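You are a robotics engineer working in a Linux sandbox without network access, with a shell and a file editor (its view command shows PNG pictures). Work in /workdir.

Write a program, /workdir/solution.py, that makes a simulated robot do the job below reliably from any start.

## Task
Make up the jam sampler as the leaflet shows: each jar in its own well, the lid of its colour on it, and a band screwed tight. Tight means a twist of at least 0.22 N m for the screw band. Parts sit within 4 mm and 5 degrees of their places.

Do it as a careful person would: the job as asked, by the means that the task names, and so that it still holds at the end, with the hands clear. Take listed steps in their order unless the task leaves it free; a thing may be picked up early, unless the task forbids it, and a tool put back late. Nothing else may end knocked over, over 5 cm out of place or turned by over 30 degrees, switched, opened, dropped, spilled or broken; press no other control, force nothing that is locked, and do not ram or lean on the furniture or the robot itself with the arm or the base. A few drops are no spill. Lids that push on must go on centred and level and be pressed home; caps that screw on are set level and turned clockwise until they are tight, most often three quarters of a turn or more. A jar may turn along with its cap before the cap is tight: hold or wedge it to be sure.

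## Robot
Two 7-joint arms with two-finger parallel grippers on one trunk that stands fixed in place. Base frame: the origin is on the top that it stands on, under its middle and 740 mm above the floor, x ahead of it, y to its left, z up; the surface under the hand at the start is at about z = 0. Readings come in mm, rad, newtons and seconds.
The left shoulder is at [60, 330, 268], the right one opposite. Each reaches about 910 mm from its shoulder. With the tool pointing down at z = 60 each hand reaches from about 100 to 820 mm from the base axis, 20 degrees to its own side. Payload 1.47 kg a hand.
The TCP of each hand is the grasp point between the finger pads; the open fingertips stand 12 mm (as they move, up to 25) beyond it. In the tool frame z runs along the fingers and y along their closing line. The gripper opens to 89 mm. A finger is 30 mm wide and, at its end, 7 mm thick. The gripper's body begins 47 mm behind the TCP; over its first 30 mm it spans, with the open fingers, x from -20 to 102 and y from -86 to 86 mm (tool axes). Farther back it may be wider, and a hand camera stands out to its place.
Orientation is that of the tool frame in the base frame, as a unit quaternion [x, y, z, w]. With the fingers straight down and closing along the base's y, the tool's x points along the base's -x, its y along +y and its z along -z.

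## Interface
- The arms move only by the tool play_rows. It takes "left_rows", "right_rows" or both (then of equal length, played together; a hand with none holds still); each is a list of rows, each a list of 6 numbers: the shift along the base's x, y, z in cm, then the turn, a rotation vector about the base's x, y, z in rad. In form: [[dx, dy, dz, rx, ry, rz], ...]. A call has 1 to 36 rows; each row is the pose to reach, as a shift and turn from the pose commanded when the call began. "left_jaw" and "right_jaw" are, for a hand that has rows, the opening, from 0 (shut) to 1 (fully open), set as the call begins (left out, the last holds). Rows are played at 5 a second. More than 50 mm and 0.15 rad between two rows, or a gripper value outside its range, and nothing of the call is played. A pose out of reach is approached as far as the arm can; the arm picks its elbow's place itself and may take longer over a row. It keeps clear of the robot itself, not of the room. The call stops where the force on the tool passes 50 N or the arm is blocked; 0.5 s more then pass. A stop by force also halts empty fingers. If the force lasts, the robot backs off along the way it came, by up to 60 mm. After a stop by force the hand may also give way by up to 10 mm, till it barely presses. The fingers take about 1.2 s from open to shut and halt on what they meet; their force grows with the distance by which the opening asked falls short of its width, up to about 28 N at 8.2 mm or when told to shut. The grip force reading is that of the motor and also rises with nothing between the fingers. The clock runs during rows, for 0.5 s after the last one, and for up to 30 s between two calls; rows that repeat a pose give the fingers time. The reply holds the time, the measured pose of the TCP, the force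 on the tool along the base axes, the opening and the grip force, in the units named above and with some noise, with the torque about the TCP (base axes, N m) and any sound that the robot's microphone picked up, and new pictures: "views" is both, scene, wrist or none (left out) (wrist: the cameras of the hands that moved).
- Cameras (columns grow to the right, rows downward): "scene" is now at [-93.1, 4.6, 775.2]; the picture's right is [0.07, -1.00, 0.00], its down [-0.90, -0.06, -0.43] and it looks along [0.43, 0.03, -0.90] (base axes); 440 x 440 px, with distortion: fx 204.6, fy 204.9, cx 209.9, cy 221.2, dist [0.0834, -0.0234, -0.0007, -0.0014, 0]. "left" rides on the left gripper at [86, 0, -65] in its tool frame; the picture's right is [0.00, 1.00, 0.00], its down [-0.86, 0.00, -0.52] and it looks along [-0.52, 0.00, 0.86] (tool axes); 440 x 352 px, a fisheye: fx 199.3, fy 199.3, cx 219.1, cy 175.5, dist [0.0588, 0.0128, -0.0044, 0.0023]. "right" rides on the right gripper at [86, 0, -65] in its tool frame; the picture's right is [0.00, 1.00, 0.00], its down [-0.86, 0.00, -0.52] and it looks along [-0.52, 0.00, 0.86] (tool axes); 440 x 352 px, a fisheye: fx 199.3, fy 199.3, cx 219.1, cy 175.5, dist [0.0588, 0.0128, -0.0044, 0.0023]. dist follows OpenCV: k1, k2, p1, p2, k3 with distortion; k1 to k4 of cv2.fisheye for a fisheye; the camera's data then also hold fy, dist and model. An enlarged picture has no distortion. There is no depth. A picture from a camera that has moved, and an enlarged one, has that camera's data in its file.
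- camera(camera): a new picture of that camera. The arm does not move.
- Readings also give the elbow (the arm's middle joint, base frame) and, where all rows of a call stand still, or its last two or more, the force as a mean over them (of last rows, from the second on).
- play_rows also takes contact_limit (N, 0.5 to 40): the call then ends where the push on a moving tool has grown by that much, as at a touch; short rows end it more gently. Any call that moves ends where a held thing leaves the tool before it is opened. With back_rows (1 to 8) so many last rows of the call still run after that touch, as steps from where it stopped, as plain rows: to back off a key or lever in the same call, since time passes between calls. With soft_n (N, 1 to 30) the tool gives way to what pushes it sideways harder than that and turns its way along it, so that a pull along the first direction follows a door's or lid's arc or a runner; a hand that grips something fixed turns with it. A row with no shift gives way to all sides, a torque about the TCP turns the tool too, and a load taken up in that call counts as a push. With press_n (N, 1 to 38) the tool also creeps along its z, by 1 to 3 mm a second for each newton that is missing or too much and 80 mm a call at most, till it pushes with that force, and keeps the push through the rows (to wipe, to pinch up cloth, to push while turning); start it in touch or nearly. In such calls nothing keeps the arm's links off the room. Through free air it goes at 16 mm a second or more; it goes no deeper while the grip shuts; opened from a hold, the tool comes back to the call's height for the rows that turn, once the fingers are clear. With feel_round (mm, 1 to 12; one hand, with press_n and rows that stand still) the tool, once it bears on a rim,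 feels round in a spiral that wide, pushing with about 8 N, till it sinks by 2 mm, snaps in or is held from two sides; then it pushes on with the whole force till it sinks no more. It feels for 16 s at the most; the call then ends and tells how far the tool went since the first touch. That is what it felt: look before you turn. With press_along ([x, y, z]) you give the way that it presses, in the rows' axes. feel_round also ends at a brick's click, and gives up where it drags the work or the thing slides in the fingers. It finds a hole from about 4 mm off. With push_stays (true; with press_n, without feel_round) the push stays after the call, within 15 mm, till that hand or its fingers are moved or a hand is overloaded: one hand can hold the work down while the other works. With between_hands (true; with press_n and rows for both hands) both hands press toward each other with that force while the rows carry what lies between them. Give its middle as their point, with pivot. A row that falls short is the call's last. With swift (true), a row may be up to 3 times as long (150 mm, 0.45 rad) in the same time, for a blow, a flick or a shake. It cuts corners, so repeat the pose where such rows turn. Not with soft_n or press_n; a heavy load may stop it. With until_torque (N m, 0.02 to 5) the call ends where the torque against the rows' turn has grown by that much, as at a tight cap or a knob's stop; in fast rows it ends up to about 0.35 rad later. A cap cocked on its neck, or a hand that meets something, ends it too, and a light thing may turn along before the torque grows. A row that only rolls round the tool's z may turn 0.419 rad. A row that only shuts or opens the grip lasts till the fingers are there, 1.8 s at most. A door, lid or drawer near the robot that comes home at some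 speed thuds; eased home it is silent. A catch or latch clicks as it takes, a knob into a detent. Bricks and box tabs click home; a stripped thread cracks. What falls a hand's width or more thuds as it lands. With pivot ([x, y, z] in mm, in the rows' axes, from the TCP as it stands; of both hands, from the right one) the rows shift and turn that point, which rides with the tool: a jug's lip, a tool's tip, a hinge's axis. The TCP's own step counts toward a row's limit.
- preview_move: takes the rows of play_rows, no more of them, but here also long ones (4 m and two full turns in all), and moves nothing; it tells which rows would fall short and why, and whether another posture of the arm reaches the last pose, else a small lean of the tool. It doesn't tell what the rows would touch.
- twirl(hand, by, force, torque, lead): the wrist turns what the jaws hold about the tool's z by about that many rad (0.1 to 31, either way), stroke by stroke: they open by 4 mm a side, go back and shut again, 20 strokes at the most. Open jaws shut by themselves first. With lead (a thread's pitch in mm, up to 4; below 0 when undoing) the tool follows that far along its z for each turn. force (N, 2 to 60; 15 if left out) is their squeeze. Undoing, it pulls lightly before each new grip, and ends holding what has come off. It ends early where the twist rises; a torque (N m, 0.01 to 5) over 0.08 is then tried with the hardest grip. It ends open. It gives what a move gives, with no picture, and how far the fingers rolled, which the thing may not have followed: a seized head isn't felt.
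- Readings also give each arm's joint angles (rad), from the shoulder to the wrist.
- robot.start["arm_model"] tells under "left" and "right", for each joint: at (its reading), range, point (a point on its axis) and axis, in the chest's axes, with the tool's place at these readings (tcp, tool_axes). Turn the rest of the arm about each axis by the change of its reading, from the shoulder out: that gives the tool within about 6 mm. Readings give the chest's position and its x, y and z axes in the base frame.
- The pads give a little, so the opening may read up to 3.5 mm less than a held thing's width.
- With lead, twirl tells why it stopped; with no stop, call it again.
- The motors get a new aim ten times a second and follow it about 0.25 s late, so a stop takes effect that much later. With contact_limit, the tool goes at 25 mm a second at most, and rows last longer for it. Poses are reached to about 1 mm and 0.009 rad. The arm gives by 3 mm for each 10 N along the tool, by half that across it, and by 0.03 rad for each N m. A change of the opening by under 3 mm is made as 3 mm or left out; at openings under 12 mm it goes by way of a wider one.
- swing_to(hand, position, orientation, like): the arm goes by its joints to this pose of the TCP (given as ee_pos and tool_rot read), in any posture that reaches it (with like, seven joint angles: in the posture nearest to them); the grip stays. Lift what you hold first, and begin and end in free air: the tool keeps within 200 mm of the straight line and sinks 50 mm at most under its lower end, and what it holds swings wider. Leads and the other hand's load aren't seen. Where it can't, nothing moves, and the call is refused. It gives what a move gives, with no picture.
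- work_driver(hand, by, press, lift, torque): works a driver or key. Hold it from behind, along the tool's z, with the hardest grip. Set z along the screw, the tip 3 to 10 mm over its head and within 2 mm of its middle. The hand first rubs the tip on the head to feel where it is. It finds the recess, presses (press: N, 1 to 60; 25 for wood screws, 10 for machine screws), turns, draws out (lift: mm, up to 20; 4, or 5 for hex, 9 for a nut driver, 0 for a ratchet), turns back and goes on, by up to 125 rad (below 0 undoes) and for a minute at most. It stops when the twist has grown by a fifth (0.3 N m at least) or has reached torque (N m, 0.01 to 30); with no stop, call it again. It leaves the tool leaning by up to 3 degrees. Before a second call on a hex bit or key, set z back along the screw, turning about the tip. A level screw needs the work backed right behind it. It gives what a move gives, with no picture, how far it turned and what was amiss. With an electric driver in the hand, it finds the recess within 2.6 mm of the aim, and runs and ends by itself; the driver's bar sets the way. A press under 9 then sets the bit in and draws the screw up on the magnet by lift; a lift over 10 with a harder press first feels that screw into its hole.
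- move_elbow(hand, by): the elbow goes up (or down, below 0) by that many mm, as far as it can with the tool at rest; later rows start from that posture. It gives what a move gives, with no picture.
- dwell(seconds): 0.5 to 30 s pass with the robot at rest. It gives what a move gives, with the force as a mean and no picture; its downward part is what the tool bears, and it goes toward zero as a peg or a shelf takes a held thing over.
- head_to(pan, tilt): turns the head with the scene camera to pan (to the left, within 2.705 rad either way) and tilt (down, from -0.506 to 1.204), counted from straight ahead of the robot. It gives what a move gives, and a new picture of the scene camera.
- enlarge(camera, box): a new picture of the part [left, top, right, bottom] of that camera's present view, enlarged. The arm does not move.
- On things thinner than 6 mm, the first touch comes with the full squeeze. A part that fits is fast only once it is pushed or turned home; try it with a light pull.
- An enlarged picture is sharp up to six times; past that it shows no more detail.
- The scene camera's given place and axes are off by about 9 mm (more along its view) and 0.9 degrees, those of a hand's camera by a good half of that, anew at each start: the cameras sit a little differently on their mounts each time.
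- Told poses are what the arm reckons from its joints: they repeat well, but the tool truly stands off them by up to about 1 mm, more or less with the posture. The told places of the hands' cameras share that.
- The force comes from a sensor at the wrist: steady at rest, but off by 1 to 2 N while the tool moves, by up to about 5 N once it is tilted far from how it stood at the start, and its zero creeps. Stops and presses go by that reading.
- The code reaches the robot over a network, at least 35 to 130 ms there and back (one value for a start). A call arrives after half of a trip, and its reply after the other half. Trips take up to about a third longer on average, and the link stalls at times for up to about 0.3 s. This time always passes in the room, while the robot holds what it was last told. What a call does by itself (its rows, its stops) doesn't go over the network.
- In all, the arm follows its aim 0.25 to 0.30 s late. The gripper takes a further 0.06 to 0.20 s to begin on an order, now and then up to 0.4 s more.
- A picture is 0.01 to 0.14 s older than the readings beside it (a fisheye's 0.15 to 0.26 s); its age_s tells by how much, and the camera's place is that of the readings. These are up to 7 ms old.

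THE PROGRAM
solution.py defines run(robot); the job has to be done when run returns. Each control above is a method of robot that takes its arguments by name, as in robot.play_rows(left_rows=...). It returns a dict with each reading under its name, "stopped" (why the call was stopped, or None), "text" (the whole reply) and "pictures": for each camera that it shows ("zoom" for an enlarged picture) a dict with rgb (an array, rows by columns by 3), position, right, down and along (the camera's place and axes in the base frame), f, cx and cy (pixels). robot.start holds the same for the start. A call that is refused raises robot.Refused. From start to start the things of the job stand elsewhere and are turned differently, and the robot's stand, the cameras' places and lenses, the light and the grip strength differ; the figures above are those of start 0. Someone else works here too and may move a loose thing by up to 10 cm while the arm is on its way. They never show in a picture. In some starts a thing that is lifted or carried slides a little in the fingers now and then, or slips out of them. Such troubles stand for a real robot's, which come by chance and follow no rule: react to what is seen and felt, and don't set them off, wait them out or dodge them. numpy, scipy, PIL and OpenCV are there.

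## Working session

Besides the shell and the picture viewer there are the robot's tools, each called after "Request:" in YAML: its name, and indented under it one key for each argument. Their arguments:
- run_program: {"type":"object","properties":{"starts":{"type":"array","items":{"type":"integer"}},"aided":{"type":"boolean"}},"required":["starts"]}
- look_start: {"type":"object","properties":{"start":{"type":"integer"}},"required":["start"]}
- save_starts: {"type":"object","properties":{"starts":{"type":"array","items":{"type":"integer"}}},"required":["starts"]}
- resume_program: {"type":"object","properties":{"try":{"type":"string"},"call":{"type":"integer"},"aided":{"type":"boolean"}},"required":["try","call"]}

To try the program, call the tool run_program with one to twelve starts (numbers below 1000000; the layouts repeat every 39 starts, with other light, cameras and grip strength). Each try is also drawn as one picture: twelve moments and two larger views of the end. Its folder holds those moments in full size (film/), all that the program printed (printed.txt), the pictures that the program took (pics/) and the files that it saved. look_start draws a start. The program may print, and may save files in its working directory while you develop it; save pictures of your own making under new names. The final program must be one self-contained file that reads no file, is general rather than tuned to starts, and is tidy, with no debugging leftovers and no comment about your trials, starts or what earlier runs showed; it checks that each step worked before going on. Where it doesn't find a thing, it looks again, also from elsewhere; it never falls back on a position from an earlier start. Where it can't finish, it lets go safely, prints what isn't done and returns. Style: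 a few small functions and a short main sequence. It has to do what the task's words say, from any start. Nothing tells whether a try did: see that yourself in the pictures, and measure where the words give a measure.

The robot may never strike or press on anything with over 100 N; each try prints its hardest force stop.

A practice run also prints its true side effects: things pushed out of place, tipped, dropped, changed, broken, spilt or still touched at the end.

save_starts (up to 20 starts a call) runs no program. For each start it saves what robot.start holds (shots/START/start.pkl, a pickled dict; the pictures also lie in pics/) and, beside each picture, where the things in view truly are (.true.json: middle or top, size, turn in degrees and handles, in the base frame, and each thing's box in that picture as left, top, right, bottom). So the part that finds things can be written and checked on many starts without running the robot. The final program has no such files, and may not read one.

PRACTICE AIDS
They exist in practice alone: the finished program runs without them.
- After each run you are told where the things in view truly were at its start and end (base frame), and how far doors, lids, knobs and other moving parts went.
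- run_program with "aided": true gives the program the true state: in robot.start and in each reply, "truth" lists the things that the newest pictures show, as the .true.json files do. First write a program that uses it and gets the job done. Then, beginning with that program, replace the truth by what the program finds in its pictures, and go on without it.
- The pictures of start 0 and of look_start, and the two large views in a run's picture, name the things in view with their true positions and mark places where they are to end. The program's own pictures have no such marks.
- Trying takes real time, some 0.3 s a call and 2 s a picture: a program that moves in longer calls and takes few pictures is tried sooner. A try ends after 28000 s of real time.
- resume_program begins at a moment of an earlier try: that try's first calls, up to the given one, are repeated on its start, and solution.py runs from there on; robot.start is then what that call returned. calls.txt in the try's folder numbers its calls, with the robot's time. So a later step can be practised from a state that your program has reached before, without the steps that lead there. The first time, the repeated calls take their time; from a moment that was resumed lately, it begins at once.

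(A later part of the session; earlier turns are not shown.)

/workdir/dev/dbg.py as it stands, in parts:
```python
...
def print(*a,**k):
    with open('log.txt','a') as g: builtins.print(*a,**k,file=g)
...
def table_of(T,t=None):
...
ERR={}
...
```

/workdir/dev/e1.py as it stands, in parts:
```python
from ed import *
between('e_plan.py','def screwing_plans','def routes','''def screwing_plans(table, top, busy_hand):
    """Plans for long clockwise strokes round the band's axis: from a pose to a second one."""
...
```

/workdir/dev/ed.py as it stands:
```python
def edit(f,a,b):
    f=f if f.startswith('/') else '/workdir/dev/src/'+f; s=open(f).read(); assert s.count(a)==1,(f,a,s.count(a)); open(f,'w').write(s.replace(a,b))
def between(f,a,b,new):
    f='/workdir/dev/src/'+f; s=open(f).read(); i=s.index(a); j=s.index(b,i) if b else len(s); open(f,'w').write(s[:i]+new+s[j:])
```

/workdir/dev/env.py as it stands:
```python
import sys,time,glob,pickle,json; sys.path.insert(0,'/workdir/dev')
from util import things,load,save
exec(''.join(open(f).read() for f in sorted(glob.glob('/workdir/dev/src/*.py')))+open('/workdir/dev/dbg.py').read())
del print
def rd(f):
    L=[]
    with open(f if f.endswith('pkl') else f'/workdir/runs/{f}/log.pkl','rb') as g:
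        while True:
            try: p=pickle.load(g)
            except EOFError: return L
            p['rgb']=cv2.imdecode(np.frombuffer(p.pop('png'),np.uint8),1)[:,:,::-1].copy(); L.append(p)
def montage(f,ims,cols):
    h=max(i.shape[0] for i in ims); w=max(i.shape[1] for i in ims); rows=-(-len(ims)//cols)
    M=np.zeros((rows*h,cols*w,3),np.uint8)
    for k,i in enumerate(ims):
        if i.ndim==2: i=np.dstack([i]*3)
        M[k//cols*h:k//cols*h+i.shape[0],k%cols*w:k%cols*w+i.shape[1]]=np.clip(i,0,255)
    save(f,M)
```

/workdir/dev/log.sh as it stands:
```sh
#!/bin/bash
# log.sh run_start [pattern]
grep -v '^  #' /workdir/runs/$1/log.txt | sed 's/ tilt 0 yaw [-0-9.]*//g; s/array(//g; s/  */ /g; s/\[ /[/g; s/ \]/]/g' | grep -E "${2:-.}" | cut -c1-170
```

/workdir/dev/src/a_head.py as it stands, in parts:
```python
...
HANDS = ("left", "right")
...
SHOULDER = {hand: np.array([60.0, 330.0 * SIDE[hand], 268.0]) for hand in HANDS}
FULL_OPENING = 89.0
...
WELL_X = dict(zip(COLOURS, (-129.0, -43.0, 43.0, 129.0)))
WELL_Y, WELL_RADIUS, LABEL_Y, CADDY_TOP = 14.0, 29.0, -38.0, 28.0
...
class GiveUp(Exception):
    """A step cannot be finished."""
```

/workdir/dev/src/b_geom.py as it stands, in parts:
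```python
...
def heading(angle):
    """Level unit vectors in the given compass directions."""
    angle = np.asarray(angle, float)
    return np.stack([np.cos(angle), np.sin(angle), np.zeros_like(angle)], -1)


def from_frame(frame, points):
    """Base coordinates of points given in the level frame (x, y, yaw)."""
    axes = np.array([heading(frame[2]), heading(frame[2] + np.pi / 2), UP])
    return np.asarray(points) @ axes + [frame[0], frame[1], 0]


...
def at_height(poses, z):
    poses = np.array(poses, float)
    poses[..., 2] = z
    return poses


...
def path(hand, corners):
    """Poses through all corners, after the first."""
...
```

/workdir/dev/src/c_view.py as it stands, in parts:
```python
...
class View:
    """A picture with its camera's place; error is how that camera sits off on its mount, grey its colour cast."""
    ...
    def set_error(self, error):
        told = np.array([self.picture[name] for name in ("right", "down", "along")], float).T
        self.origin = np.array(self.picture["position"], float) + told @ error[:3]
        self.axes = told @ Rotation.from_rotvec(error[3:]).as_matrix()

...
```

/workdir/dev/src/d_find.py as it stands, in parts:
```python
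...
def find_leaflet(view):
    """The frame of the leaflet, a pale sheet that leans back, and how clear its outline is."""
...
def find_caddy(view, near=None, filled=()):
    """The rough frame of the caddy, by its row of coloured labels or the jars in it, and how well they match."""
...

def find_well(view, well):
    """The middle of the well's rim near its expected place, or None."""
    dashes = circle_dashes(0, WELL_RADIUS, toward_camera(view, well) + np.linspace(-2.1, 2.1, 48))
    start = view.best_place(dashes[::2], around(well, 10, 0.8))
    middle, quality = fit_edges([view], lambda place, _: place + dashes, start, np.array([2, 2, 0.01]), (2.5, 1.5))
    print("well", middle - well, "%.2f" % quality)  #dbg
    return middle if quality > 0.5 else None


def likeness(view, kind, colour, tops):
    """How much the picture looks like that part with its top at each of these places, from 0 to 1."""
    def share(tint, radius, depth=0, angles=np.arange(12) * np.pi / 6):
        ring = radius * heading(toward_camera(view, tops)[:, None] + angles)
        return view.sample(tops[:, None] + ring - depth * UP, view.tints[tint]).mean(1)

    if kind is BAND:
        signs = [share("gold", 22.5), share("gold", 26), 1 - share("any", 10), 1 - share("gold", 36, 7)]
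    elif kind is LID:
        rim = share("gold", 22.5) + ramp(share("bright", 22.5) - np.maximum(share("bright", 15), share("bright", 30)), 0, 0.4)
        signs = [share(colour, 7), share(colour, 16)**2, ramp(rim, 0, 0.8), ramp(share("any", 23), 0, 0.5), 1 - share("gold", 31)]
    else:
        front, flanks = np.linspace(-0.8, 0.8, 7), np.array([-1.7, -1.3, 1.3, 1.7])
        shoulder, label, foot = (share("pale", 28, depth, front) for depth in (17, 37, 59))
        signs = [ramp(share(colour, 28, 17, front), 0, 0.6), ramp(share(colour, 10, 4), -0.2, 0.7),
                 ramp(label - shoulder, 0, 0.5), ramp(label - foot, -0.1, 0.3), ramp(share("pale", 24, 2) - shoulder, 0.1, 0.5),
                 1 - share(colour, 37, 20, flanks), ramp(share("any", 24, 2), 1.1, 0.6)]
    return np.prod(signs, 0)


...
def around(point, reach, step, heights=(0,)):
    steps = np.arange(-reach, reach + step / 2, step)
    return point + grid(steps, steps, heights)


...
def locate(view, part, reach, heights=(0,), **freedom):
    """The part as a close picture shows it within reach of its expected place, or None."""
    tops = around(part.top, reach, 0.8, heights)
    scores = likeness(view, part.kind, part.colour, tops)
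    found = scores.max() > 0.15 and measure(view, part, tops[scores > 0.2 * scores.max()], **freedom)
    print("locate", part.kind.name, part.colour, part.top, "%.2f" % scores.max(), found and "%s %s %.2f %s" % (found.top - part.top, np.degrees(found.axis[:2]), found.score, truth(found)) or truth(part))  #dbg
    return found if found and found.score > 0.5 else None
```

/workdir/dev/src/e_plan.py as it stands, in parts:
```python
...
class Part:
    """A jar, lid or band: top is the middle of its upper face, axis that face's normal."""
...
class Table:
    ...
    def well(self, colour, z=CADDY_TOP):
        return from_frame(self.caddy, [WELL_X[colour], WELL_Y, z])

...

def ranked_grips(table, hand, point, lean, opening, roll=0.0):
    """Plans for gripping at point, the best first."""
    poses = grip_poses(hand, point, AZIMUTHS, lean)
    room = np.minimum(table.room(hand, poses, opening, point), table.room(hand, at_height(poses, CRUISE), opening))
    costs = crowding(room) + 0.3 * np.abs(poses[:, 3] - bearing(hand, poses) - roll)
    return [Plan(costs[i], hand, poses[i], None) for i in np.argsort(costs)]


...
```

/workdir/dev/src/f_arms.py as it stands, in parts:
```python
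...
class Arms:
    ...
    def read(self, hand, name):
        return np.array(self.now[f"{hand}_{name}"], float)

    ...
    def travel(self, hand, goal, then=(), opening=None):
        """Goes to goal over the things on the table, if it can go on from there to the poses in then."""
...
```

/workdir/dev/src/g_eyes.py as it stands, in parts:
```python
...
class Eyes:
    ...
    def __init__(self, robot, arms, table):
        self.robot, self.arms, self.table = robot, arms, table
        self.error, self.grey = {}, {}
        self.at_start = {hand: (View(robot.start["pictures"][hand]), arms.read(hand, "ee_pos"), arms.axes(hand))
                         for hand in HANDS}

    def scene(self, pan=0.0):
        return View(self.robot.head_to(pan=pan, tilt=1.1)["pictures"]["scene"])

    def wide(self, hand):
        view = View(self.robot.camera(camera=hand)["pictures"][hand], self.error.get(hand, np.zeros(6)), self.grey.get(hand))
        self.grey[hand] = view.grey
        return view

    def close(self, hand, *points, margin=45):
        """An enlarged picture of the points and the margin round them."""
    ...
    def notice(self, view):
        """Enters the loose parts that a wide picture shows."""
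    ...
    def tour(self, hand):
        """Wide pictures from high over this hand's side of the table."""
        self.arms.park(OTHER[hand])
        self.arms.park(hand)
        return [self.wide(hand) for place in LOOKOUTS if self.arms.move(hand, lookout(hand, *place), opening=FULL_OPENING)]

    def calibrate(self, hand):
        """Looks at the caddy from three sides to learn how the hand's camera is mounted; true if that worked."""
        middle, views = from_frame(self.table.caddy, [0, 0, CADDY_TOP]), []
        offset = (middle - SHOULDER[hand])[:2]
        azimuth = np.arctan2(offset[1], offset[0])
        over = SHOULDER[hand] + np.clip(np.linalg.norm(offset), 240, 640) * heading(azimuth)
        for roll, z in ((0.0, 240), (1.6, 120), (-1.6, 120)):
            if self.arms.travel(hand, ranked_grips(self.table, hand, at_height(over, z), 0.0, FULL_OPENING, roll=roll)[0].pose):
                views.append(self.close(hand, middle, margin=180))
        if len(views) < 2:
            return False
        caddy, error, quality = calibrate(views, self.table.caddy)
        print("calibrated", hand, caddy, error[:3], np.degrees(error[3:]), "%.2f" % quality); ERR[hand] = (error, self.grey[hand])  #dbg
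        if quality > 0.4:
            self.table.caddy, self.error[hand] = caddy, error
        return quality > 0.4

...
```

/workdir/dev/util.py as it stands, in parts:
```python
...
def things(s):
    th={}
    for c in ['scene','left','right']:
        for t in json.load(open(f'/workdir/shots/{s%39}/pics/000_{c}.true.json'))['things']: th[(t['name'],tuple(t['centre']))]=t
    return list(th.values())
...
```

```bash
cd /workdir; dev/log.sh 023_start7 | sed -n '/lid red$/,$p' | cut -c1-170
```

```text
===== lid red
plan left 4.1 [366.1 -55.2 41. -50. 0.] [288.3 406.5 101. 20. 0.]
locate lid red [366.1 -55.2 24.] 1.00 [-0.7 -0.5 -0.] [-0. 0.] 1.00 T[0.6 0.7 0.]
gripped [-0. -0.8 -0.] 0.90 T[0.6 0.5 0.]
caddy [-15. 31.7 6.] 0.55 0.55
held [-1.9 0.5 -1.] [0.5 0.3] 0.94 T[-0.2 0.7 -0.3]
locate jar red [259.6 439. 82.] 0.32 [12.1 -14.2 0.] [0. 0.] 0.27 T[1.3 -8.9 -0.]
caddy [-0.8 -16.7 -2.8] 0.69 0.69
held [-1.7 0.5 -0.] [-0.1 -0.1] 0.94 T[-1.7 0.8 0.5]
locate jar red [265.3 422.1 82.] 1.00 [6.7 -5.1 0.] [0. -0.] 0.96 T[1. -1. -0.]
touch [0.8 0.6 3.1] T[0.3 0.5 0.9]
placed [0.7 -0.2 -1.1] [-0.1 -0.3] 0.99 T[1. 0. 0.]
===== lid purple
plan left 4.5 [293.3 46.2 44.1 -50. 15.] [269.3 336.2 104.1 0. 15.]
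locate lid purple [293.4 46.1 24.] 1.00 [-0.4 -0.4 -0.] [-0. 0.] 1.00 T[0.9 0.3 0.]
gripped [-0.5 -0.8 -0.] 0.89 T[0.4 0.1 0.]
caddy [14.2 5. 1.4] 0.60 0.60
held [-1.3 0.5 -0.7] [-0.1 0.3] 0.90 T[-0.5 -0.2 0.4]
locate jar purple [282.5 341.5 82.] 0.87 [-5.3 -10.8 0.] [-0. 0.] 0.90 T[0.8 -0.7 -0.]
touch [0.2 -0. -0.8] T[1.6 0.3 0.8]
placed [0.5 0.1 -0.6] [0.1 0.] 0.97 T[1.8 0.3 0.]
===== lid orange
plan left 3.8 [381.1 33.1 41. -40. 0.] [288.9 255.7 101. -20. 0.]
locate lid orange [381.1 33.1 24.] 1.00 [-1.3 -2. -0.] [-0. 0.] 1.00 T[1.2 1. 0.]
gripped [0.2 -0. -0.] 0.90 T[-0. -0. 0.]
caddy [-5. -14.2 3.2] 0.62 0.62
held [-1. 0.5 -0.9] [1.1 -0.2] 0.89 T[0.7 0.2 -0.1]
locate jar orange [286.2 242.6 82.] 0.75 [-5.1 2.3 0.] [-0. 0.] 0.81 T[0.9 0.1 -0.]
touch [0.3 -0.1 -1.2] T[1.6 -0.8 1.2]
placed [0.3 -0.3 -0.6] [0.2 0.1] 1.00 T[0.9 0.1 0.]
===== lid green
plan left 3.4 [279.3 -40.2 41. -60. 0.] [297.3 157.3 101. -40. 0.]
locate lid green [279.3 -40.2 24.] 1.00 [-0.9 -1.1 -0.] [-0. 0.] 1.00 T[0.6 0.2 0.]
gripped [-0.1 -0.7 -0.] 0.92 T[0.7 0.9 0.]
caddy [3.3 -1.7 -4.1] 0.64 0.64
held [-1. 1.1 -0.8] [0.8 -0.1] 0.93 T[0.2 1. 0.3]
locate jar green [291.4 153.8 82.] 1.00 [-6.8 3.9 0.] [-0. 0.] 0.92 T[1.3 0.3 -0.]
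touch [0.5 -0.4 -0.8] T[0.9 -0.3 0.8]
placed [0.7 -0.4 -0.7] [0.2 0.3] 0.99 T[1.3 -0.7 0.]
===== band red
plan left 4.4 [101.5 670.3 28.4 80. 15.] [276.6 411.2 99.4 60. 15.]
locate band None [101.5 670.5 14.] 1.00 [-0.4 -1.6 -0.] [-0. -0.] 1.00 T[0.9 -0.9 0.]
gripped [-1. 0.8 -0.] 0.82 T[0.9 -0.8 0.]
caddy [-5.8 11.7 2.5] 0.62 0.62
held [-0.8 -1.4 -0.8] [0.1 0.1] 1.00 T[-0.1 -0.9 -0.1]
locate lid red [265.1 423.2 84.] 1.00 [7.3 -6.1 -0.] [-0. -0.] 0.94 T[0.7 -0.1 0.]
touch [0.4 -0.5 3.2] T[0.3 -0.5 1.8]
placed [0. -0.9 3.8] [-0.1 0.] 1.00 T[0.7 -1.1 5.]
screw plan left 5.4 [265.1 423. 99.4 100. 15.] [265. 423.3 99.4 -50. 15.]
placed [7.3 -7.5 3.4] [-0.3 0.1] 0.99 T[7.9 -7.2 5.]
stroke T[8.9 -7.2 3.]
stroke T[8.9 -8.2 1.]
stroke T[7.9 -8.2 1.]
placed [6.2 -7.8 -0.7] [0.1 0.] 0.90 T[7.9 -8.2 0.]
===== band purple
plan left 16.9 [114.1 435. 29.7 60. 28.] [274.2 337.2 100.7 -50. 28.]
locate band None [113.8 434.5 14.] 0.98 [-1.1 -4.2 -0.] [-0. -0.] 0.97 T[1.3 -0.3 0.]
gripped [-0.5 1. -0.] 0.78 T[0.8 -1.3 0.]
caddy [-7.5 5. -4.7] 0.59 0.59
held [-2.4 0.6 -1.3] [-1.8 1.4] 0.71 T[-1.2 0.1 0.2]
locate lid purple [269.9 341.7 84.] 0.91 [8.2 -10.7 -0.] [-0. 0.] 1.00 T[0.8 0. 0.]
touch [-0.2 0.6 2.5] T[-0. 0.5 2.5]
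placed [-0.5 1.5 3.9] [0. 0.] 1.00 T[0.8 1. 5.]
screw plan left 6.6 [270.1 342.3 100.7 80. 28.] [270.1 341.1 100.7 -80. 28.]
placed [7.7 -10.2 3.7] [0.1 -0.] 0.89 T[9.1 -9.7 5.]
stroke T[8.1 -10.7 3.]
stroke T[7.1 -9.7 1.]
stroke T[8.1 -10.7 1.]
placed [6.6 -10.1 -0.7] [0.2 0.1] 0.89 T[8.1 -10.7 0.]
===== band orange
plan right 4.0 [105. 89.7 25.3 70. 0.] [271.5 255.7 96.3 70. 0.]
locate band None [105. 89.7 14.] 1.00 [-1.5 0.4 -0.] [-0. -0.] 1.00 T[0.5 -0.1 0.]
gripped [0.2 -0.3 -0.] 1.00 T[0.4 0.2 1.]
caddy [-10.8 -15. 2.1] 0.66 0.66
held [-0.4 -0.3 -0.1] [-0.3 0.4] 0.97 T[0. 1. 1.1]
locate lid orange [262.2 241.3 84.] 0.18 [10.1 6.9 0.] [0. 0.] 0.21 T[10.7 -3.2 -0.]
caddy [10. 5. 6.6] 0.64 0.65
held [-0.1 -0.1 -0.2] [-0.2 0.3] 1.00 T[-0.1 0.2 0.7]
locate lid orange [277. 248.4 84.] 0.99 [5.5 -3.8 -0.] [-0. -0.] 0.99 T[0.5 0.4 0.]
touch [0.1 -0.1 3.7] T[0.3 0.5 1.3]
placed [0. -0. 3.3] [0.2 0.] 0.97 T[0.5 0.4 5.]
screw plan right 4.0 [277. 248.4 96.3 130. 0.] [277. 248.4 96.3 -80. 0.]
placed [6.1 -3.7 3.2] [-0. 0.1] 1.00 T[6. -3.4 5.]
stroke T[6. -2.4 2.]
stroke T[6. -2.4 0.]
placed [4.9 -2.6 -0.9] [0.4 -0.1] 0.92 T[6. -2.4 0.]
===== band green
plan right 3.3 [433. -156.7 25.3 20. 0.] [291.6 163.7 96.3 70. 0.]
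locate band None [433. -156.7 14.] 1.00 [1.5 -1.4 -0.] [-0. -0.] 1.00 T[0.5 0.1 0.]
gripped [-0.3 0.1 -0.] 0.99 T[0.7 -0. 0.]
caddy [-4.2 -9.2 -2.5] 0.55 0.55
held [-0.1 -0.7 -1.1] [0.3 -0.1] 1.00 T[0.2 0.3 -0.1]
locate lid green [291.6 163.7 84.] 0.89 [-5.4 -6.2 -0.] [-0. -0.] 0.90 T[-0.3 -0.5 0.]
touch [-0.8 -0.4 4.6] T[0.5 -0. 0.4]
placed [0.5 0.5 3.4] [-0.2 0.2] 0.96 T[0.7 1.5 5.]
screw plan right 2.9 [291.6 163.7 96.3 170. 0.] [291.6 163.7 96.3 -80. 0.]
placed [-4.5 -5. 3.3] [-0. 0.] 0.99 T[-4.6 -4.7 5.]
stroke T[-3.6 -3.7 2.]
stroke T[-4.6 -3.7 0.]
placed [-5.4 -4.2 -0.6] [-0.3 -0.1] 0.82 T[-4.6 -3.7 0.]
===== tighten red
tighten plan left 6.5 [244.4 423.7 98.2 120. 48.] [255.8 403.9 59. -60. 38.]
jar [-3.6 8.2 0.] 0.33 T[28.9 -11.1 -0.]
caddy [-33.3 35. -3.8] 0.34 0.37
tighten plan right 7.1 [248. 417.4 98.9 -60. 28.] [241.3 435.6 58.6 110. 44.]
tighten plan left 9.0 [247.2 419.5 99. 110. 35.] [255.8 403.9 59. -60. 38.]
jar [-2.8 0.8 -0.] 0.42 T[28. -3.7 0.]
tighten plan left 10.4 [247.7 424.6 98.2 90. 48.] [255.8 403.9 59. -60. 38.]
jar [5.2 9.1 0.] 0.29 T[20. -11. -0.]
caddy [11.7 -20.8 -6.6] 0.29 0.33
tighten plan right 18.4 [252.9 413.6 98.2 -40. 48.] [238.3 434.2 58.6 120. 44.]
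tighten plan left 18.7 [248. 419.5 99. 80. 35.] [257.2 401.6 58.6 -60. 44.]
jar [-5. -8.5 -0.] 0.35 T[30.3 6.5 0.]
caddy [9.2 -15.8 -6.3] 0.40 0.37
CRASH Traceback (most recent call last):
 File "solution.py", line 1168, in run
 try: _run(Logged(robot))
 ~~~~^^^^^^^^^^^^^^^
 File "solution.py", line 1108, in run
 job.tighten(colour)
 ~~~~~~~~~~~^^^^^^^^
 File "solution.py", line 1093, in tighten
 raise GiveUp("the band could not be turned tight")
<run_path>.GiveUp: the band could not be turned tight
```

```bash
cd /workdir; dev/log.sh 023_start24 | sed -n '/lid red$/,$p' | grep -v '^caddy' | cut -c1-150 | awk '!/^held/ || NR<30' | head -70
```

```text
===== lid red
plan right 4.1 [260.8 -399.4 44.1 -20. 15.] [350.2 81.3 104.1 60. 15.]
locate lid red [261. -399.5 24.] 1.00 [-2.3 0.1 -0.] [-0. 0.] 1.00 T[0.3 -0.6 0.]
gripped [0.3 0.3 -0.] 0.89 T[1. 0.2 0.]
held [0. -0.4 -0.4] [-0.4 0.3] 0.94 T[0.9 0.5 0.1]
locate jar red [350.3 81.5 82.] 0.75 [-8.4 2.8 0.] [-0. -0.] 0.92 T[0.1 -0.3 -0.]
touch [0.3 0.5 -0.1] T[-0.2 0.3 0.1]
placed [0. 0.1 -0.6] [0. 0.] 0.99 T[0.1 0.7 0.]
===== lid purple
plan right 4.6 [223.9 -277.8 45.4 30. 28.] [318.3 2.2 105.4 40. 28.]
locate lid purple [223.3 -278.1 24.] 1.00 [-0.2 -2.4 -0.] [-0. -0.] 1.00 T[0.9 0.5 0.]
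gripped [-0.2 0.5 -0.] 0.92 T[0.1 0. 0.]
held [-1.1 -0.4 -0.5] [-0. -0.] 0.90 T[0.1 0.7 -0.3]
locate jar purple [314.3 28.7 82.] 0.04 T[-1.3 -25.7 0.]
held [-0.5 -0.5 -0.1] [-0.4 -0.2] 0.90 T[-0.1 0.5 0.3]
locate jar purple [314.3 28.7 82.] 0.03 T[-1.3 -25.7 0.]
held [-0.5 -0.5 -0.3] [0.1 -0.2] 0.89 T[0.1 0.4 -0.6]
locate jar purple [314.3 28.7 82.] 0.02 T[-1.3 -25.7 0.]
held [-0.7 -0.7 -0.3] [0.2 0.4] 0.85 T[0.1 0.4 -0.6]
locate jar purple [314.3 28.7 82.] 0.04 T[-1.3 -25.7 0.]
held [-0.7 -0.3 -0.3] [-0. -0.] 0.89 T[-0.2 -0. -0.3]
locate jar purple [314.3 28.7 82.] 0.05 T[-1.3 -25.7 0.]
held [-0.5 -0.5 -0.3] [-0.4 -0.] 0.85 T[-0.3 -0.1 0.3]
locate jar purple [314.3 28.7 82.] 0.02 T[-1.3 -25.7 0.]
===== lid purple
plan right 4.5 [223.5 -279.8 45.4 20. 28.] [314.7 29.2 105.4 50. 28.]
locate lid purple [222.9 -280. 24.] 1.00 [0.8 -0.2 -0.] [-0. -0.] 1.00 T[0.3 0.3 0.]
gripped [-0.4 -0.5 -0.] 0.85 T[0.7 -0.2 0.]
held [0.1 0. -0.4] [0.5 -0.3] 0.89 T[0. 0.4 -0.2]
locate jar purple [314.3 28.7 82.] 0.03 T[-1.3 -25.7 0.]
locate jar purple [314.3 28.7 82.] 0.04 T[-1.3 -25.7 0.]
locate jar purple [314.3 28.7 82.] 0.04 T[-1.3 -25.7 0.]
locate jar purple [314.3 28.7 82.] 0.04 T[-1.3 -25.7 0.]
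locate jar purple [314.3 28.7 82.] 0.04 T[-1.3 -25.7 0.]
locate jar purple [314.3 28.7 82.] 0.04 T[-1.3 -25.7 0.]
===== lid purple
plan right 4.5 [224.8 -278.8 45.4 20. 28.] [314.7 29.2 105.4 50. 28.]
locate lid purple [224.2 -279. 24.] 1.00 [-0.2 -1.2 -0.] [-0. -0.] 1.00 T[-0.1 0.2 0.]
gripped [-0.8 -0.1 0.] 0.82 T[0.8 0.3 0.] tilt 1 yaw 153.0
locate jar purple [314.3 28.7 82.] 0.04 T[-1.3 -25.7 0.]
locate jar purple [314.3 28.7 82.] 0.04 T[-1.3 -25.7 0.]
locate jar purple [314.3 28.7 82.] 0.06 T[-1.3 -25.7 0.]
locate jar purple [314.3 28.7 82.] 0.05 T[-1.3 -25.7 0.]
locate jar purple [314.3 28.7 82.] 0.04 T[-1.3 -25.7 0.]
locate jar purple [314.3 28.7 82.] 0.05 T[-1.3 -25.7 0.]
===== lid purple
plan right 4.5 [227. -278. 45.4 20. 28.] [314.7 29.2 105.4 50. 28.]
locate lid purple [226.4 -278.2 24.] 1.00 [-0.6 -0.9 -0.] [-0. -0.] 1.00 T[0.2 0. 0.]
gripped [0. 0.2 -0.] 0.88 T[0.2 -0.2 0.]
locate jar purple [314.3 28.7 82.] 0.04 T[-1.3 -25.7 0.]
locate jar purple [314.3 28.7 82.] 0.04 T[-1.3 -25.7 0.]
locate jar purple [314.3 28.7 82.] 0.03 T[-1.3 -25.7 0.]
locate jar purple [314.3 28.7 82.] 0.03 T[-1.3 -25.7 0.]
locate jar purple [314.3 28.7 82.] 0.04 T[-1.3 -25.7 0.]
locate jar purple [314.3 28.7 82.] 0.02 T[-1.3 -25.7 0.]
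===== lid purple
plan right 4.5 [226.4 -278.6 45.4 20. 28.] [314.7 29.2 105.4 50. 28.]
locate lid purple [225.8 -278.8 24.] 1.00 [-0.3 0.5 -0.] [-0. -0.] 1.00 T[0.5 0.4 0.]
gripped [-0.2 -0.5 -0.] 0.88 T[0.7 -0.2 0.]
locate jar purple [314.3 28.7 82.] 0.05 T[-1.3 -25.7 0.]
locate jar purple [314.3 28.7 82.] 0.03 T[-1.3 -25.7 0.]
locate jar purple [314.3 28.7 82.] 0.05 T[-1.3 -25.7 0.]
locate jar purple [314.3 28.7 82.] 0.03 T[-1.3 -25.7 0.]
locate jar purple [307.1 24.6 82.] 0.07 T[5.9 -21.6 0.]
locate jar purple [307.1 24.6 82.] 0.04 T[5.9 -21.6 0.]
===== lid purple
plan right 4.5 [225.8 -278.6 45.4 20. 28.] [307.5 25.1 105.4 50. 28.]
locate lid purple [225.3 -278.8 24.] 1.00 [-1.4 0.6 -0.] [-0. -0.] 1.00 T[0.1 0.3 0.]
gripped [0.1 0.2 -0.] 0.86 T[-0. 0.1 0.]
locate jar purple [307.1 24.6 82.] 0.05 T[5.9 -21.6 0.]
```

```bash
cd /workdir; dev/log.sh 023_start6 | grep -v '^loose' | cut -c1-150 | head -62
```

```text
calibrated left [190.5 -87.2 1.4] [-1.8 -0.8 -4.8] [-0.8 -0.3 -0.1] 0.90
calibrated right [190.8 -87. 1.4] [-2.1 3.2 7.3] [-0.3 -0.3 -0.2] 0.93
===== jar green
plan left 2.9 [288.4 169. 58. -40. 0.] [200. 42.5 70. -60. 0.]
locate jar green [288.4 169. 70.] 0.96 [-1.2 -1.9 0.] [-0. 0.] 0.88 T[0.8 0.9 -0.]
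gripped [-0.3 -0.8 0.] 0.90 T[1.2 0.7 -0.]
caddy [-0.8 -0.8 -0.5] 0.52 0.52
held [0.1 -0. -0.2] [-0.9 0.8] 0.98 T[1.5 0.4 0.2]
well [-0.6 0. -0.] 0.83
touch [0.8 0.4 0.3] T[1.8 0.1 -0.3]
locate jar green [199.4 42.5 82.] 0.94 [1.2 -0.1 0.] [-0. 0.] 0.81 T[1.5 0.6 -0.]
===== jar orange
plan left 3.2 [340. 34.6 58. -50. 0.] [184.7 -42.2 70. -70. 0.]
locate jar orange [340. 34.6 70.] 1.00 [-2. 0.6 0.] [-0. 0.] 0.92 T[1.1 0.8 -0.]
gripped [-0.8 -1.2 0.] 0.92 T[0.9 1. -0.]
caddy [3.3 0. -2.9] 0.61 0.61
held [0.4 0.1 0.1] [-0.1 0.2] 0.90 T[1.5 0.9 0.3]
well [-0.5 0.2 -0.] 0.90
touch [-0.4 0.2 0.1] T[1.3 0.8 -0.1]
locate jar orange [184.1 -42. 82.] 0.86 [0.1 -0.1 0.] [-0. 0.] 0.85 T[0.8 0.1 -0.]
===== jar purple
plan left 2.6 [363.8 275.1 58. -10. 0.] [169.3 -126.8 70. -80. 0.]
locate jar purple [363.8 275.1 70.] 0.01 T[56.2 29.9 0.]
locate jar purple [363.8 275.1 70.] 0.01 T[56.2 29.9 0.]
===== jar purple
===== jar purple
plan left 2.9 [421. 304.3 58. -0. 0.] [169.3 -126.8 70. -80. 0.]
locate jar purple [421. 304.3 70.] 0.83 [-1.7 0.5 0.] [-0. -0.] 1.00 T[0.8 0.1 -0.]
gripped [0.1 -0.4 0.] 0.96 T[0.7 0.5 -0.]
caddy [11.7 -10.8 -6.7] 0.47 0.48
held [-0.8 -0. -1.1] [0.2 1.6] 1.00 T[0.5 -1.6 -0.] tilt 1 yaw -162.0
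well [-0.6 0.4 -0.] 0.96
touch [-0.3 -0.4 0.2] T[0.6 -0.2 -0.2]
locate jar purple [168.7 -126.4 82.] 0.65 [-0.7 -1.7 0.] [-0. 0.] 0.94 T[1. 0.1 -0.]
===== jar red
plan left 6.0 [168.3 167.9 62.4 -40. 28.] [154.4 -210.9 74.4 50. 28.]
locate jar red [167.8 168.3 70.] 1.00 [-0.3 -0.9 0.] [-0. 0.] 0.96 T[0.4 0.6 -0.]
gripped [-1.2 -0.4 0.] 1.00 T[1.7 -0. -0.]
caddy [12.5 -6.7 -5.7] 0.29 0.37
held [-0.4 1. 0.6] [0.1 -0.6] 0.96 T[0.6 2.1 0.2]
well [-1.1 -0.7 -0.] 1.00
touch [-0.2 -0.3 0.2] T[0.3 1.4 -0.2]
locate jar red [152.9 -212.1 82.] 1.00 [-1. 0.2 0.] [-0. -0.] 0.96 T[1.2 0.9 -0.]
===== lid green
plan right 4.2 [176.5 -542.5 44.1 -60. 15.] [199.9 42.3 104.1 70. 15.]
locate lid green [176.6 -542.6 24.] 1.00 [-1.2 1. -0.] [-0. 0.] 1.00 T[0.6 0.6 0.]
gripped [-0.7 -0.2 -0.] 0.90 T[0.3 -0.2 0.]
caddy [35. 25. 2.5] 0.43 0.43
held [-0.4 -1.2 -0.5] [-0.5 0.3] 0.92 T[-0.1 -0.1 0.6]
locate jar green [200. 42.5 82.] 1.00 [1.6 0.4 0.] [-0. -0.] 0.79 T[0.4 0.1 -0.]
touch [0.1 0. 1.1] T[0.3 0.1 -0.1]
placed [-0.4 -1. -0.7] [-0.1 0.] 1.00 T[0.4 0.1 0.]
===== lid orange
plan right 3.6 [235.3 -431.1 44.1 -30. 15.] [184.6 -42.3 104.1 70. 15.]
locate lid orange [235.5 -431.2 24.] 0.31 [-1.9 -0.2 -0.] [-0. 0.] 1.00 T[0.4 0.4 0.]
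gripped [-0.3 -0.2 -0.] 0.90 T[0.7 -0.3 0.]
caddy [22.5 10. 6.7] 0.55 0.56
held [-0.6 -0.7 -0.4] [-0.2 0.3] 0.93 T[-0.3 0.6 -0.3]
locate jar orange [202. -33.2 82.] 0.47 [-14.1 -10.9 -0.] [-0. 0.] 0.42 T[-2.9 2.1 0.]
caddy [9.2 4.2 6.7] 0.49 0.49
held [-0.5 -0.6 -0.4] [0.3 0.2] 0.94 T[-0.5 0.3 -0.1]
locate jar orange [202. -33.2 82.] 0.71 [-13.5 -9.1 0.] [0. 0.] 0.42 T[-3.5 0.3 -0.]
```

```bash
cd /workdir; dev/log.sh 023_start24 | grep -v '^caddy\|^locate jar' | cut -c1-150 | tail -32; for s in 0 6 24 7; do echo == $s; dev/log.sh 023_start$s '^held' | awk '{gsub(/[][T]/," "); if ($2*$2+$3*$3+$4*$4>5 || $5*$5+$6*$6>4 || $7<0.8) print NR, $0}'; done
```

```text
locate lid purple [222.9 -280.1 24.] 1.00 [-0.4 0.4 -0.] [-0. -0.] 1.00 T[0.4 -0.3 0.]
gripped [0.2 0.2 -0.] 0.90 T[0.2 0.5 0.]
held [-0.6 -0.7 -0.2] [0.3 -0.6] 0.88 T[0.2 -0.4 0.4] tilt 1 yaw 174.0
held [-0.4 -0.8 -0.3] [0.3 -0.3] 0.90 T[0.2 -0.3 -0.5]
held [-0.8 -0.5 -0.1] [0.3 -0.3] 0.88 T[0.1 -0. -0.4]
held [-0.6 -0.5 -0.1] [0.3 -0.3] 0.88 T[-0. -0.2 -0.3]
held [-0.7 -0.8 -0.2] [0.2 -0.3] 0.89 T[-0. -0.4 -0.5]
held [-0.2 -0.4 -0.2] [0.2 -0.8] 0.90 T[0.4 0.6 -0.5] tilt 1 yaw 174.0
===== lid purple
plan right 4.5 [223.3 -279.3 45.4 20. 28.] [307.5 25.1 105.4 50. 28.]
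locate lid purple [222.8 -279.5 24.] 1.00 [0.5 0.1 -0.] [-0. -0.] 1.00 T[0.7 0.4 0.]
gripped [-0.4 0.4 -0.] 0.89 T[0.1 -0. 0.]
held [-0.3 -0.2 -0.1] [0.1 0.5] 0.90 T[0.4 0.3 0.3]
held [-0.7 -0.5 0.1] [-0.4 -0.1] 0.88 T[0.1 0.1 0.4]
held [-0.4 -0.3 -0.4] [0.1 -0.1] 0.88 T[0.6 0.2 0.3]
held [-0.4 -0.3 -0.3] [-0.4 0.4] 0.90 T[0.4 0.5 0.4] tilt 1 yaw 174.0
held [-0.4 -0.4 -0.1] [0.1 -0.2] 0.90 T[0.7 0.4 0.5]
held [-0.1 -0.4 0.3] [0. 0.4] 0.86 T[0.7 0.7 0.6]
===== lid purple
plan right 4.5 [223.5 -278.8 45.4 20. 28.] [307.5 25.1 105.4 50. 28.]
locate lid purple [222.9 -279. 24.] 0.00 T[-40.9 -79. 0.]
locate lid purple [222.9 -279. 24.] 0.00 T[-40.9 -79. 0.]
CRASH Traceback (most recent call last):
 File "solution.py", line 1168, in run
 try: _run(Logged(robot))
 ~~~~^^^^^^^^^^^^^^^
 File "solution.py", line 1104, in run
 job.bring(kind, colour)
 ~~~~~~~~~^^^^^^^^^^^^^^
 File "solution.py", line 1014, in bring
 raise GiveUp(f"no {kind.name} could be brought there")
<run_path>.GiveUp: no lid could be brought there
== 0
2 held  0.3 -0.3 -3.3   -0.2 0.2  1.00   -1.2 -0.9 -2.4 
== 6
== 24
2 held  -1.7 2.3 -2.6   -0.4 2.  0.98   -0.3 -1. -0.5 
3 held  -1.2 -1.7 1.7   0.5 -0.8  0.96   -1.4 -0.2 -0.1 
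4 held  -1.9 1.8 -1.6   -0.6 1.2  0.98   -0.8 -0.4 -0.4 
42 held  0.1 0.4 -3.8   -0.6 -0.9  0.93   0.5 1.4 -3.6  tilt 1 yaw 174.0
== 7
2 held  -1.9 0.6 -1.7   -1.1 0.9  0.98   -0.5 -0.7 -0.6 
11 held  -2.4 0.6 -1.3   -1.8 1.4  0.71   -1.2 0.1 0.2 
```

```bash
cd /workdir; grep -n "held \[ *0.1 *0.4 *-3.8" runs/023_start24/log.txt; tail -42 runs/023_start24/log.txt | head -30 | cut -c1-200 | sed 's/q \[[^]]*\]//' | tr -s ' '
```

```text
350:held [ 0.1  0.4 -3.8] [-0.6 -0.9] 0.93 T[ 0.5  1.4 -3.6] tilt 1 yaw 174.0
 #617 t725 r n4 [308.2 25.2 195.2] 50/27.6 F [-0.5 0.4 0.6] Tz 0.05 w 48.8 
caddy [-3.3 -5. -2.1] 0.55 0.55
held [-0.7 -0.5 0.1] [-0.4 -0.1] 0.88 T[0.1 0.1 0.4] tilt 0 yaw 175.0
locate jar purple [307.1 24.6 82. ] 0.05 T[ 5.9 -21.6 0. ] tilt 0 yaw -61.0
 #622 t728 r n4 [307. 25.1 195.3] 50/27.9 F [-0.5 0.5 1. ] Tz 0.05 w 48.8 
caddy [-0.8 5. 0.2] 0.55 0.55
held [-0.4 -0.3 -0.4] [ 0.1 -0.1] 0.88 T[0.6 0.2 0.3] tilt 0 yaw 175.0
locate jar purple [307.1 24.6 82. ] 0.05 T[ 5.9 -21.6 0. ] tilt 0 yaw -61.0
 #627 t731 r n4 [307.9 25. 195.2] 50/28.0 F [-0.1 0.4 0.7] Tz 0.02 w 48.8 
caddy [0.8 6.7 0.9] 0.55 0.55
held [-0.4 -0.3 -0.3] [-0.4 0.4] 0.90 T[0.4 0.5 0.4] tilt 1 yaw 174.0
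locate jar purple [307.1 24.6 82. ] 0.06 T[ 5.9 -21.6 0. ] tilt 0 yaw -61.0
 #632 t734 r n4 [307.8 24.9 195.1] 50/27.9 F [-0.5 0.7 1. ] Tz 0.05 w 48.8 
caddy [0. 5.8 0.9] 0.55 0.55
held [-0.4 -0.4 -0.1] [ 0.1 -0.2] 0.90 T[0.7 0.4 0.5] tilt 0 yaw 175.0
locate jar purple [307.1 24.6 82. ] 0.06 T[ 5.9 -21.6 0. ] tilt 0 yaw -61.0
 #637 t737 r n4 [306.8 24.8 194. ] 50/28.3 F [-0.4 0.7 1. ] Tz 0.05 w 48.8 
caddy [-0.8 5. 0.5] 0.55 0.55
held [-0.1 -0.4 0.3] [0. 0.4] 0.86 T[0.7 0.7 0.6] tilt 0 yaw 174.0
locate jar purple [307.1 24.6 82. ] 0.04 T[ 5.9 -21.6 0. ] tilt 0 yaw -61.0
 #642 t742 r n12 [ 223.9 -278.7 175.5] 20/27.9 F [-0.8 0.3 0.6] Tz 0.04 w 37.6 row 12 (right hand): the held thing left the tool; the commanded pose is now 
 #643 t748 r n35 [ 223.8 -278.9 48.2] 20/27.9 F [-0.9 0. 1.8] Tz 0.03 w 0.0 act_limit=3.00 row 31 (right hand): the force on the tool changed by as much as
 #644 t750 r n1 [ 224. -279.3 47.9] 20/27.8 F [-0.8 0.2 0.7] Tz 0.03 w 66.4 right_jaw=0.74 
 #645 t752 r n6 [ 223.9 -279. 160.9] 20/27.8 F [-1.1 0.3 0.7] Tz 0.04 w 66.4 
 #646 t754 r n5 [ 223.7 -278.9 239.9] 20/28.0 F [-0.6 0.2 0.7] Tz 0.03 w 88.4 right_jaw=1.00 
===== lid purple
plan right 4.5 [ 223.5 -278.8 45.4 20. 28. ] [307.5 25.1 105.4 50. 28. ]
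 #649 t756 r n8 [ 223.8 -278.9 121.7] 20/27.8 F [-0.7 0.1 0.7] Tz 0.02 w 66.4 right_jaw=0.74 
locate lid purple [ 222.9 -279. 24. ] 0.00 T[-40.9 -79. 0. ] tilt 0 yaw 152.0
locate lid purple [ 222.9 -279. 24. ] 0.00 T[-40.9 -79. 0. ] tilt 0 yaw 152.0
```

```bash
cd /workdir/dev; cat > e2.py <<'E'
from ed import *
# ---- finding
edit('d_find.py','''def find_well(view, well):
    """The middle of the well's rim near its expected place, or None."""''','''def find_well(view, well, reach):
    """The middle of the well's rim within reach of its expected place, or None."""''')
edit('d_find.py','around(well, 10, 0.8)','around(well, reach, 0.8)')
edit('d_find.py','''        signs = [share("gold", 22.5), share("gold", 26), 1 - share("any", 10), 1 - share("gold", 36, 7)]
''','''        middle = share(colour, 10) if colour else 1 - share("any", 10)
        signs = [share("gold", 22.5), share("gold", 26), middle, 1 - share("gold", 36, 7)]
''')
edit('d_find.py','''    return found if found and found.score > 0.5 else None
''','''    return found if found and found.score > 0.5 else None


def find_place(view, table, colour, reach):
    """The middle of a well, by its rim or by what was last put there; None if that is not seen within reach."""
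    kind = table.filled.get(colour)
    if kind is None:
        return find_well(view, table.well(colour), reach)
    seen = locate(view, Part(kind, colour, table.well(colour, kind.end_top)), reach)
    return seen and seen.top
''')
# ---- planning
edit('e_plan.py','''def ranked_grips(''','''def in_turn(plans, attempt):
    """The plans, led by another of the good ones at each attempt."""
    first = attempt % max(sum(plan.cost < plans[0].cost + 3 for plan in plans), 1)
    return plans[first:] + plans[:first]


def ranked_grips(''')
# ---- eyes
between('g_eyes.py','    def calibrate(self, hand):',None,'''    def over_caddy(self, hand, z, roll=0.0):
        """Takes the hand over the caddy's middle, or as near as it reaches; true if it got there."""
        offset = self.table.caddy[:2] - SHOULDER[hand][:2]
        point = SHOULDER[hand] + np.clip(np.linalg.norm(offset), 240, 640) * heading(np.arctan2(offset[1], offset[0]))
        return self.arms.travel(hand, ranked_grips(self.table, hand, at_height(point, z), 0.0, FULL_OPENING, roll)[0].pose)

    def calibrate(self, hand):
        """Looks at the caddy from three sides to learn its place and how the hand's camera is mounted."""
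        middle = from_frame(self.table.caddy, [0, 0, CADDY_TOP])
        views = [self.close(hand, middle, margin=180) for z, roll in ((240, 0.0), (120, 1.6), (120, -1.6))
                 if self.over_caddy(hand, z, roll)]
        if len(views) > 1:
            caddy, error, quality = calibrate(views, self.table.caddy)
            print("calibrated", hand, caddy, error[:3], np.degrees(error[3:]), "%.2f" % quality); ERR[hand] = (error, self.grey[hand])  #dbg
            if quality > max(self.quality[hand], 0.4):
                self.table.caddy, self.error[hand], self.quality[hand] = caddy, error, quality

    def follow_caddy(self, hand):
        """Looks for the caddy anew; notes its place if the wells at both ends bear that out."""
        table, known = self.table, self.table.caddy
        self.over_caddy(hand, 240)
        table.caddy = find_caddy(self.wide(hand), None, table.filled)[0]
        red, green = (find_place(self.close(hand, table.well(colour, 60), margin=85), table, colour, 30) for colour in ("red", "green"))
        print("follow", table.caddy - known, red, green)  #dbg
        table.caddy = known
        if red is not None and green is not None and abs(np.hypot(*(green - red)[:2]) - 2 * WELL_X["green"]) < 6:
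            yaw = np.arctan2(green[1] - red[1], green[0] - red[0])
            table.caddy = np.append(((red + green) / 2 - WELL_Y * heading(yaw + np.pi / 2))[:2], yaw)

    def survey(self):
        """Finds the loose parts."""
        for hand in HANDS:
            for view in self.tour(hand):
                self.notice(view)

    def first_survey(self):
        """Finds the leaflet, the caddy and the loose parts, and calibrates the hands' cameras on the way."""
        table, overview = self.table, self.scene()
        table.leaflet = find_leaflet(overview)[0]
        table.lane = [table.leaflet[1] - 480, table.leaflet[1] + 480]
        for hand in 2 * HANDS:
            if self.quality[hand] < 0.75:
                views = self.tour(hand)
                table.caddy = max((find_caddy(view) for view in [overview, *views[-2:]]), key=lambda found: found[1])[0]
                self.calibrate(hand)
                for view in views:
                    view.set_error(self.error[hand])
                    self.notice(view)
        if not all(self.quality.values()):
            raise GiveUp("the caddy was not found")


''')
edit('g_eyes.py','''        self.error, self.grey = {}, {}
''','''        self.error, self.quality, self.grey = dict.fromkeys(HANDS, np.zeros(6)), dict.fromkeys(HANDS, 0.0), {}
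''')
s=open('src/g_eyes.py').read().replace('self.error.get(hand, np.zeros(6))','self.error[hand]'); open('src/g_eyes.py','w').write(s)
E
python3 e2.py; cd ..; cat > dev/t2.py <<'E'
exec(open('/workdir/dev/env.py').read())
# leaflet clarity + caddy on scene pictures of runs
import os
for d in sorted(glob.glob('/workdir/runs/02[0-3]_start*')):
    L=rd(os.path.basename(d)); sc=[p for p in L if p['cam']=='scene']
    if not sc: continue
    v=View(sc[0]); s=int(d.split('start')[1]); t=table_of(things(s))
    f,c=find_leaflet(v); g,m=find_caddy(v)
    print(os.path.basename(d), (f-t.leaflet)*[1,1,57] if t.leaflet is not None else f,'%.2f'%c,(g-t.caddy)*[1,1,57.3],'%.2f'%m)
E
python3 dev/t2.py
```

```text
020_start0 [10.  5.  1.] 0.97 [ 15.8   5.5 359.1] 0.73
020_start10 [ 613.  -261.    -1.6] 0.96 [  0.2   7.8 360.5] 0.74
020_start2 [ 634.  -177.    -1.7] 0.98 [ -6.3 -10.  360.5] 0.74
020_start24 [-9. -2.  2.] 0.99 [ -8.2   0.5 359.3] 0.74
021_start0 [10.  5.  1.] 0.97 [ 15.8   6.3 359.1] 0.73
021_start10 [ 613.  -261.    -1.6] 0.95 [  1.    7.8 360.3] 0.73
021_start2 [ 634.  -177.    -1.7] 0.98 [ -7.2 -10.2 360.8] 0.74
021_start24 [-9. -2.  2.] 0.99 [ -8.2   0.5 359.3] 0.74Traceback (most recent call last):
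  File "/workdir/dev/t2.py", line 5, in <module>
    L=rd(os.path.basename(d)); sc=[p for p in L if p['cam']=='scene']
  File "<string>", line 7, in rd
FileNotFoundError: [Errno 2] No such file or directory: '/workdir/runs/022_start0/log.pkl'
```

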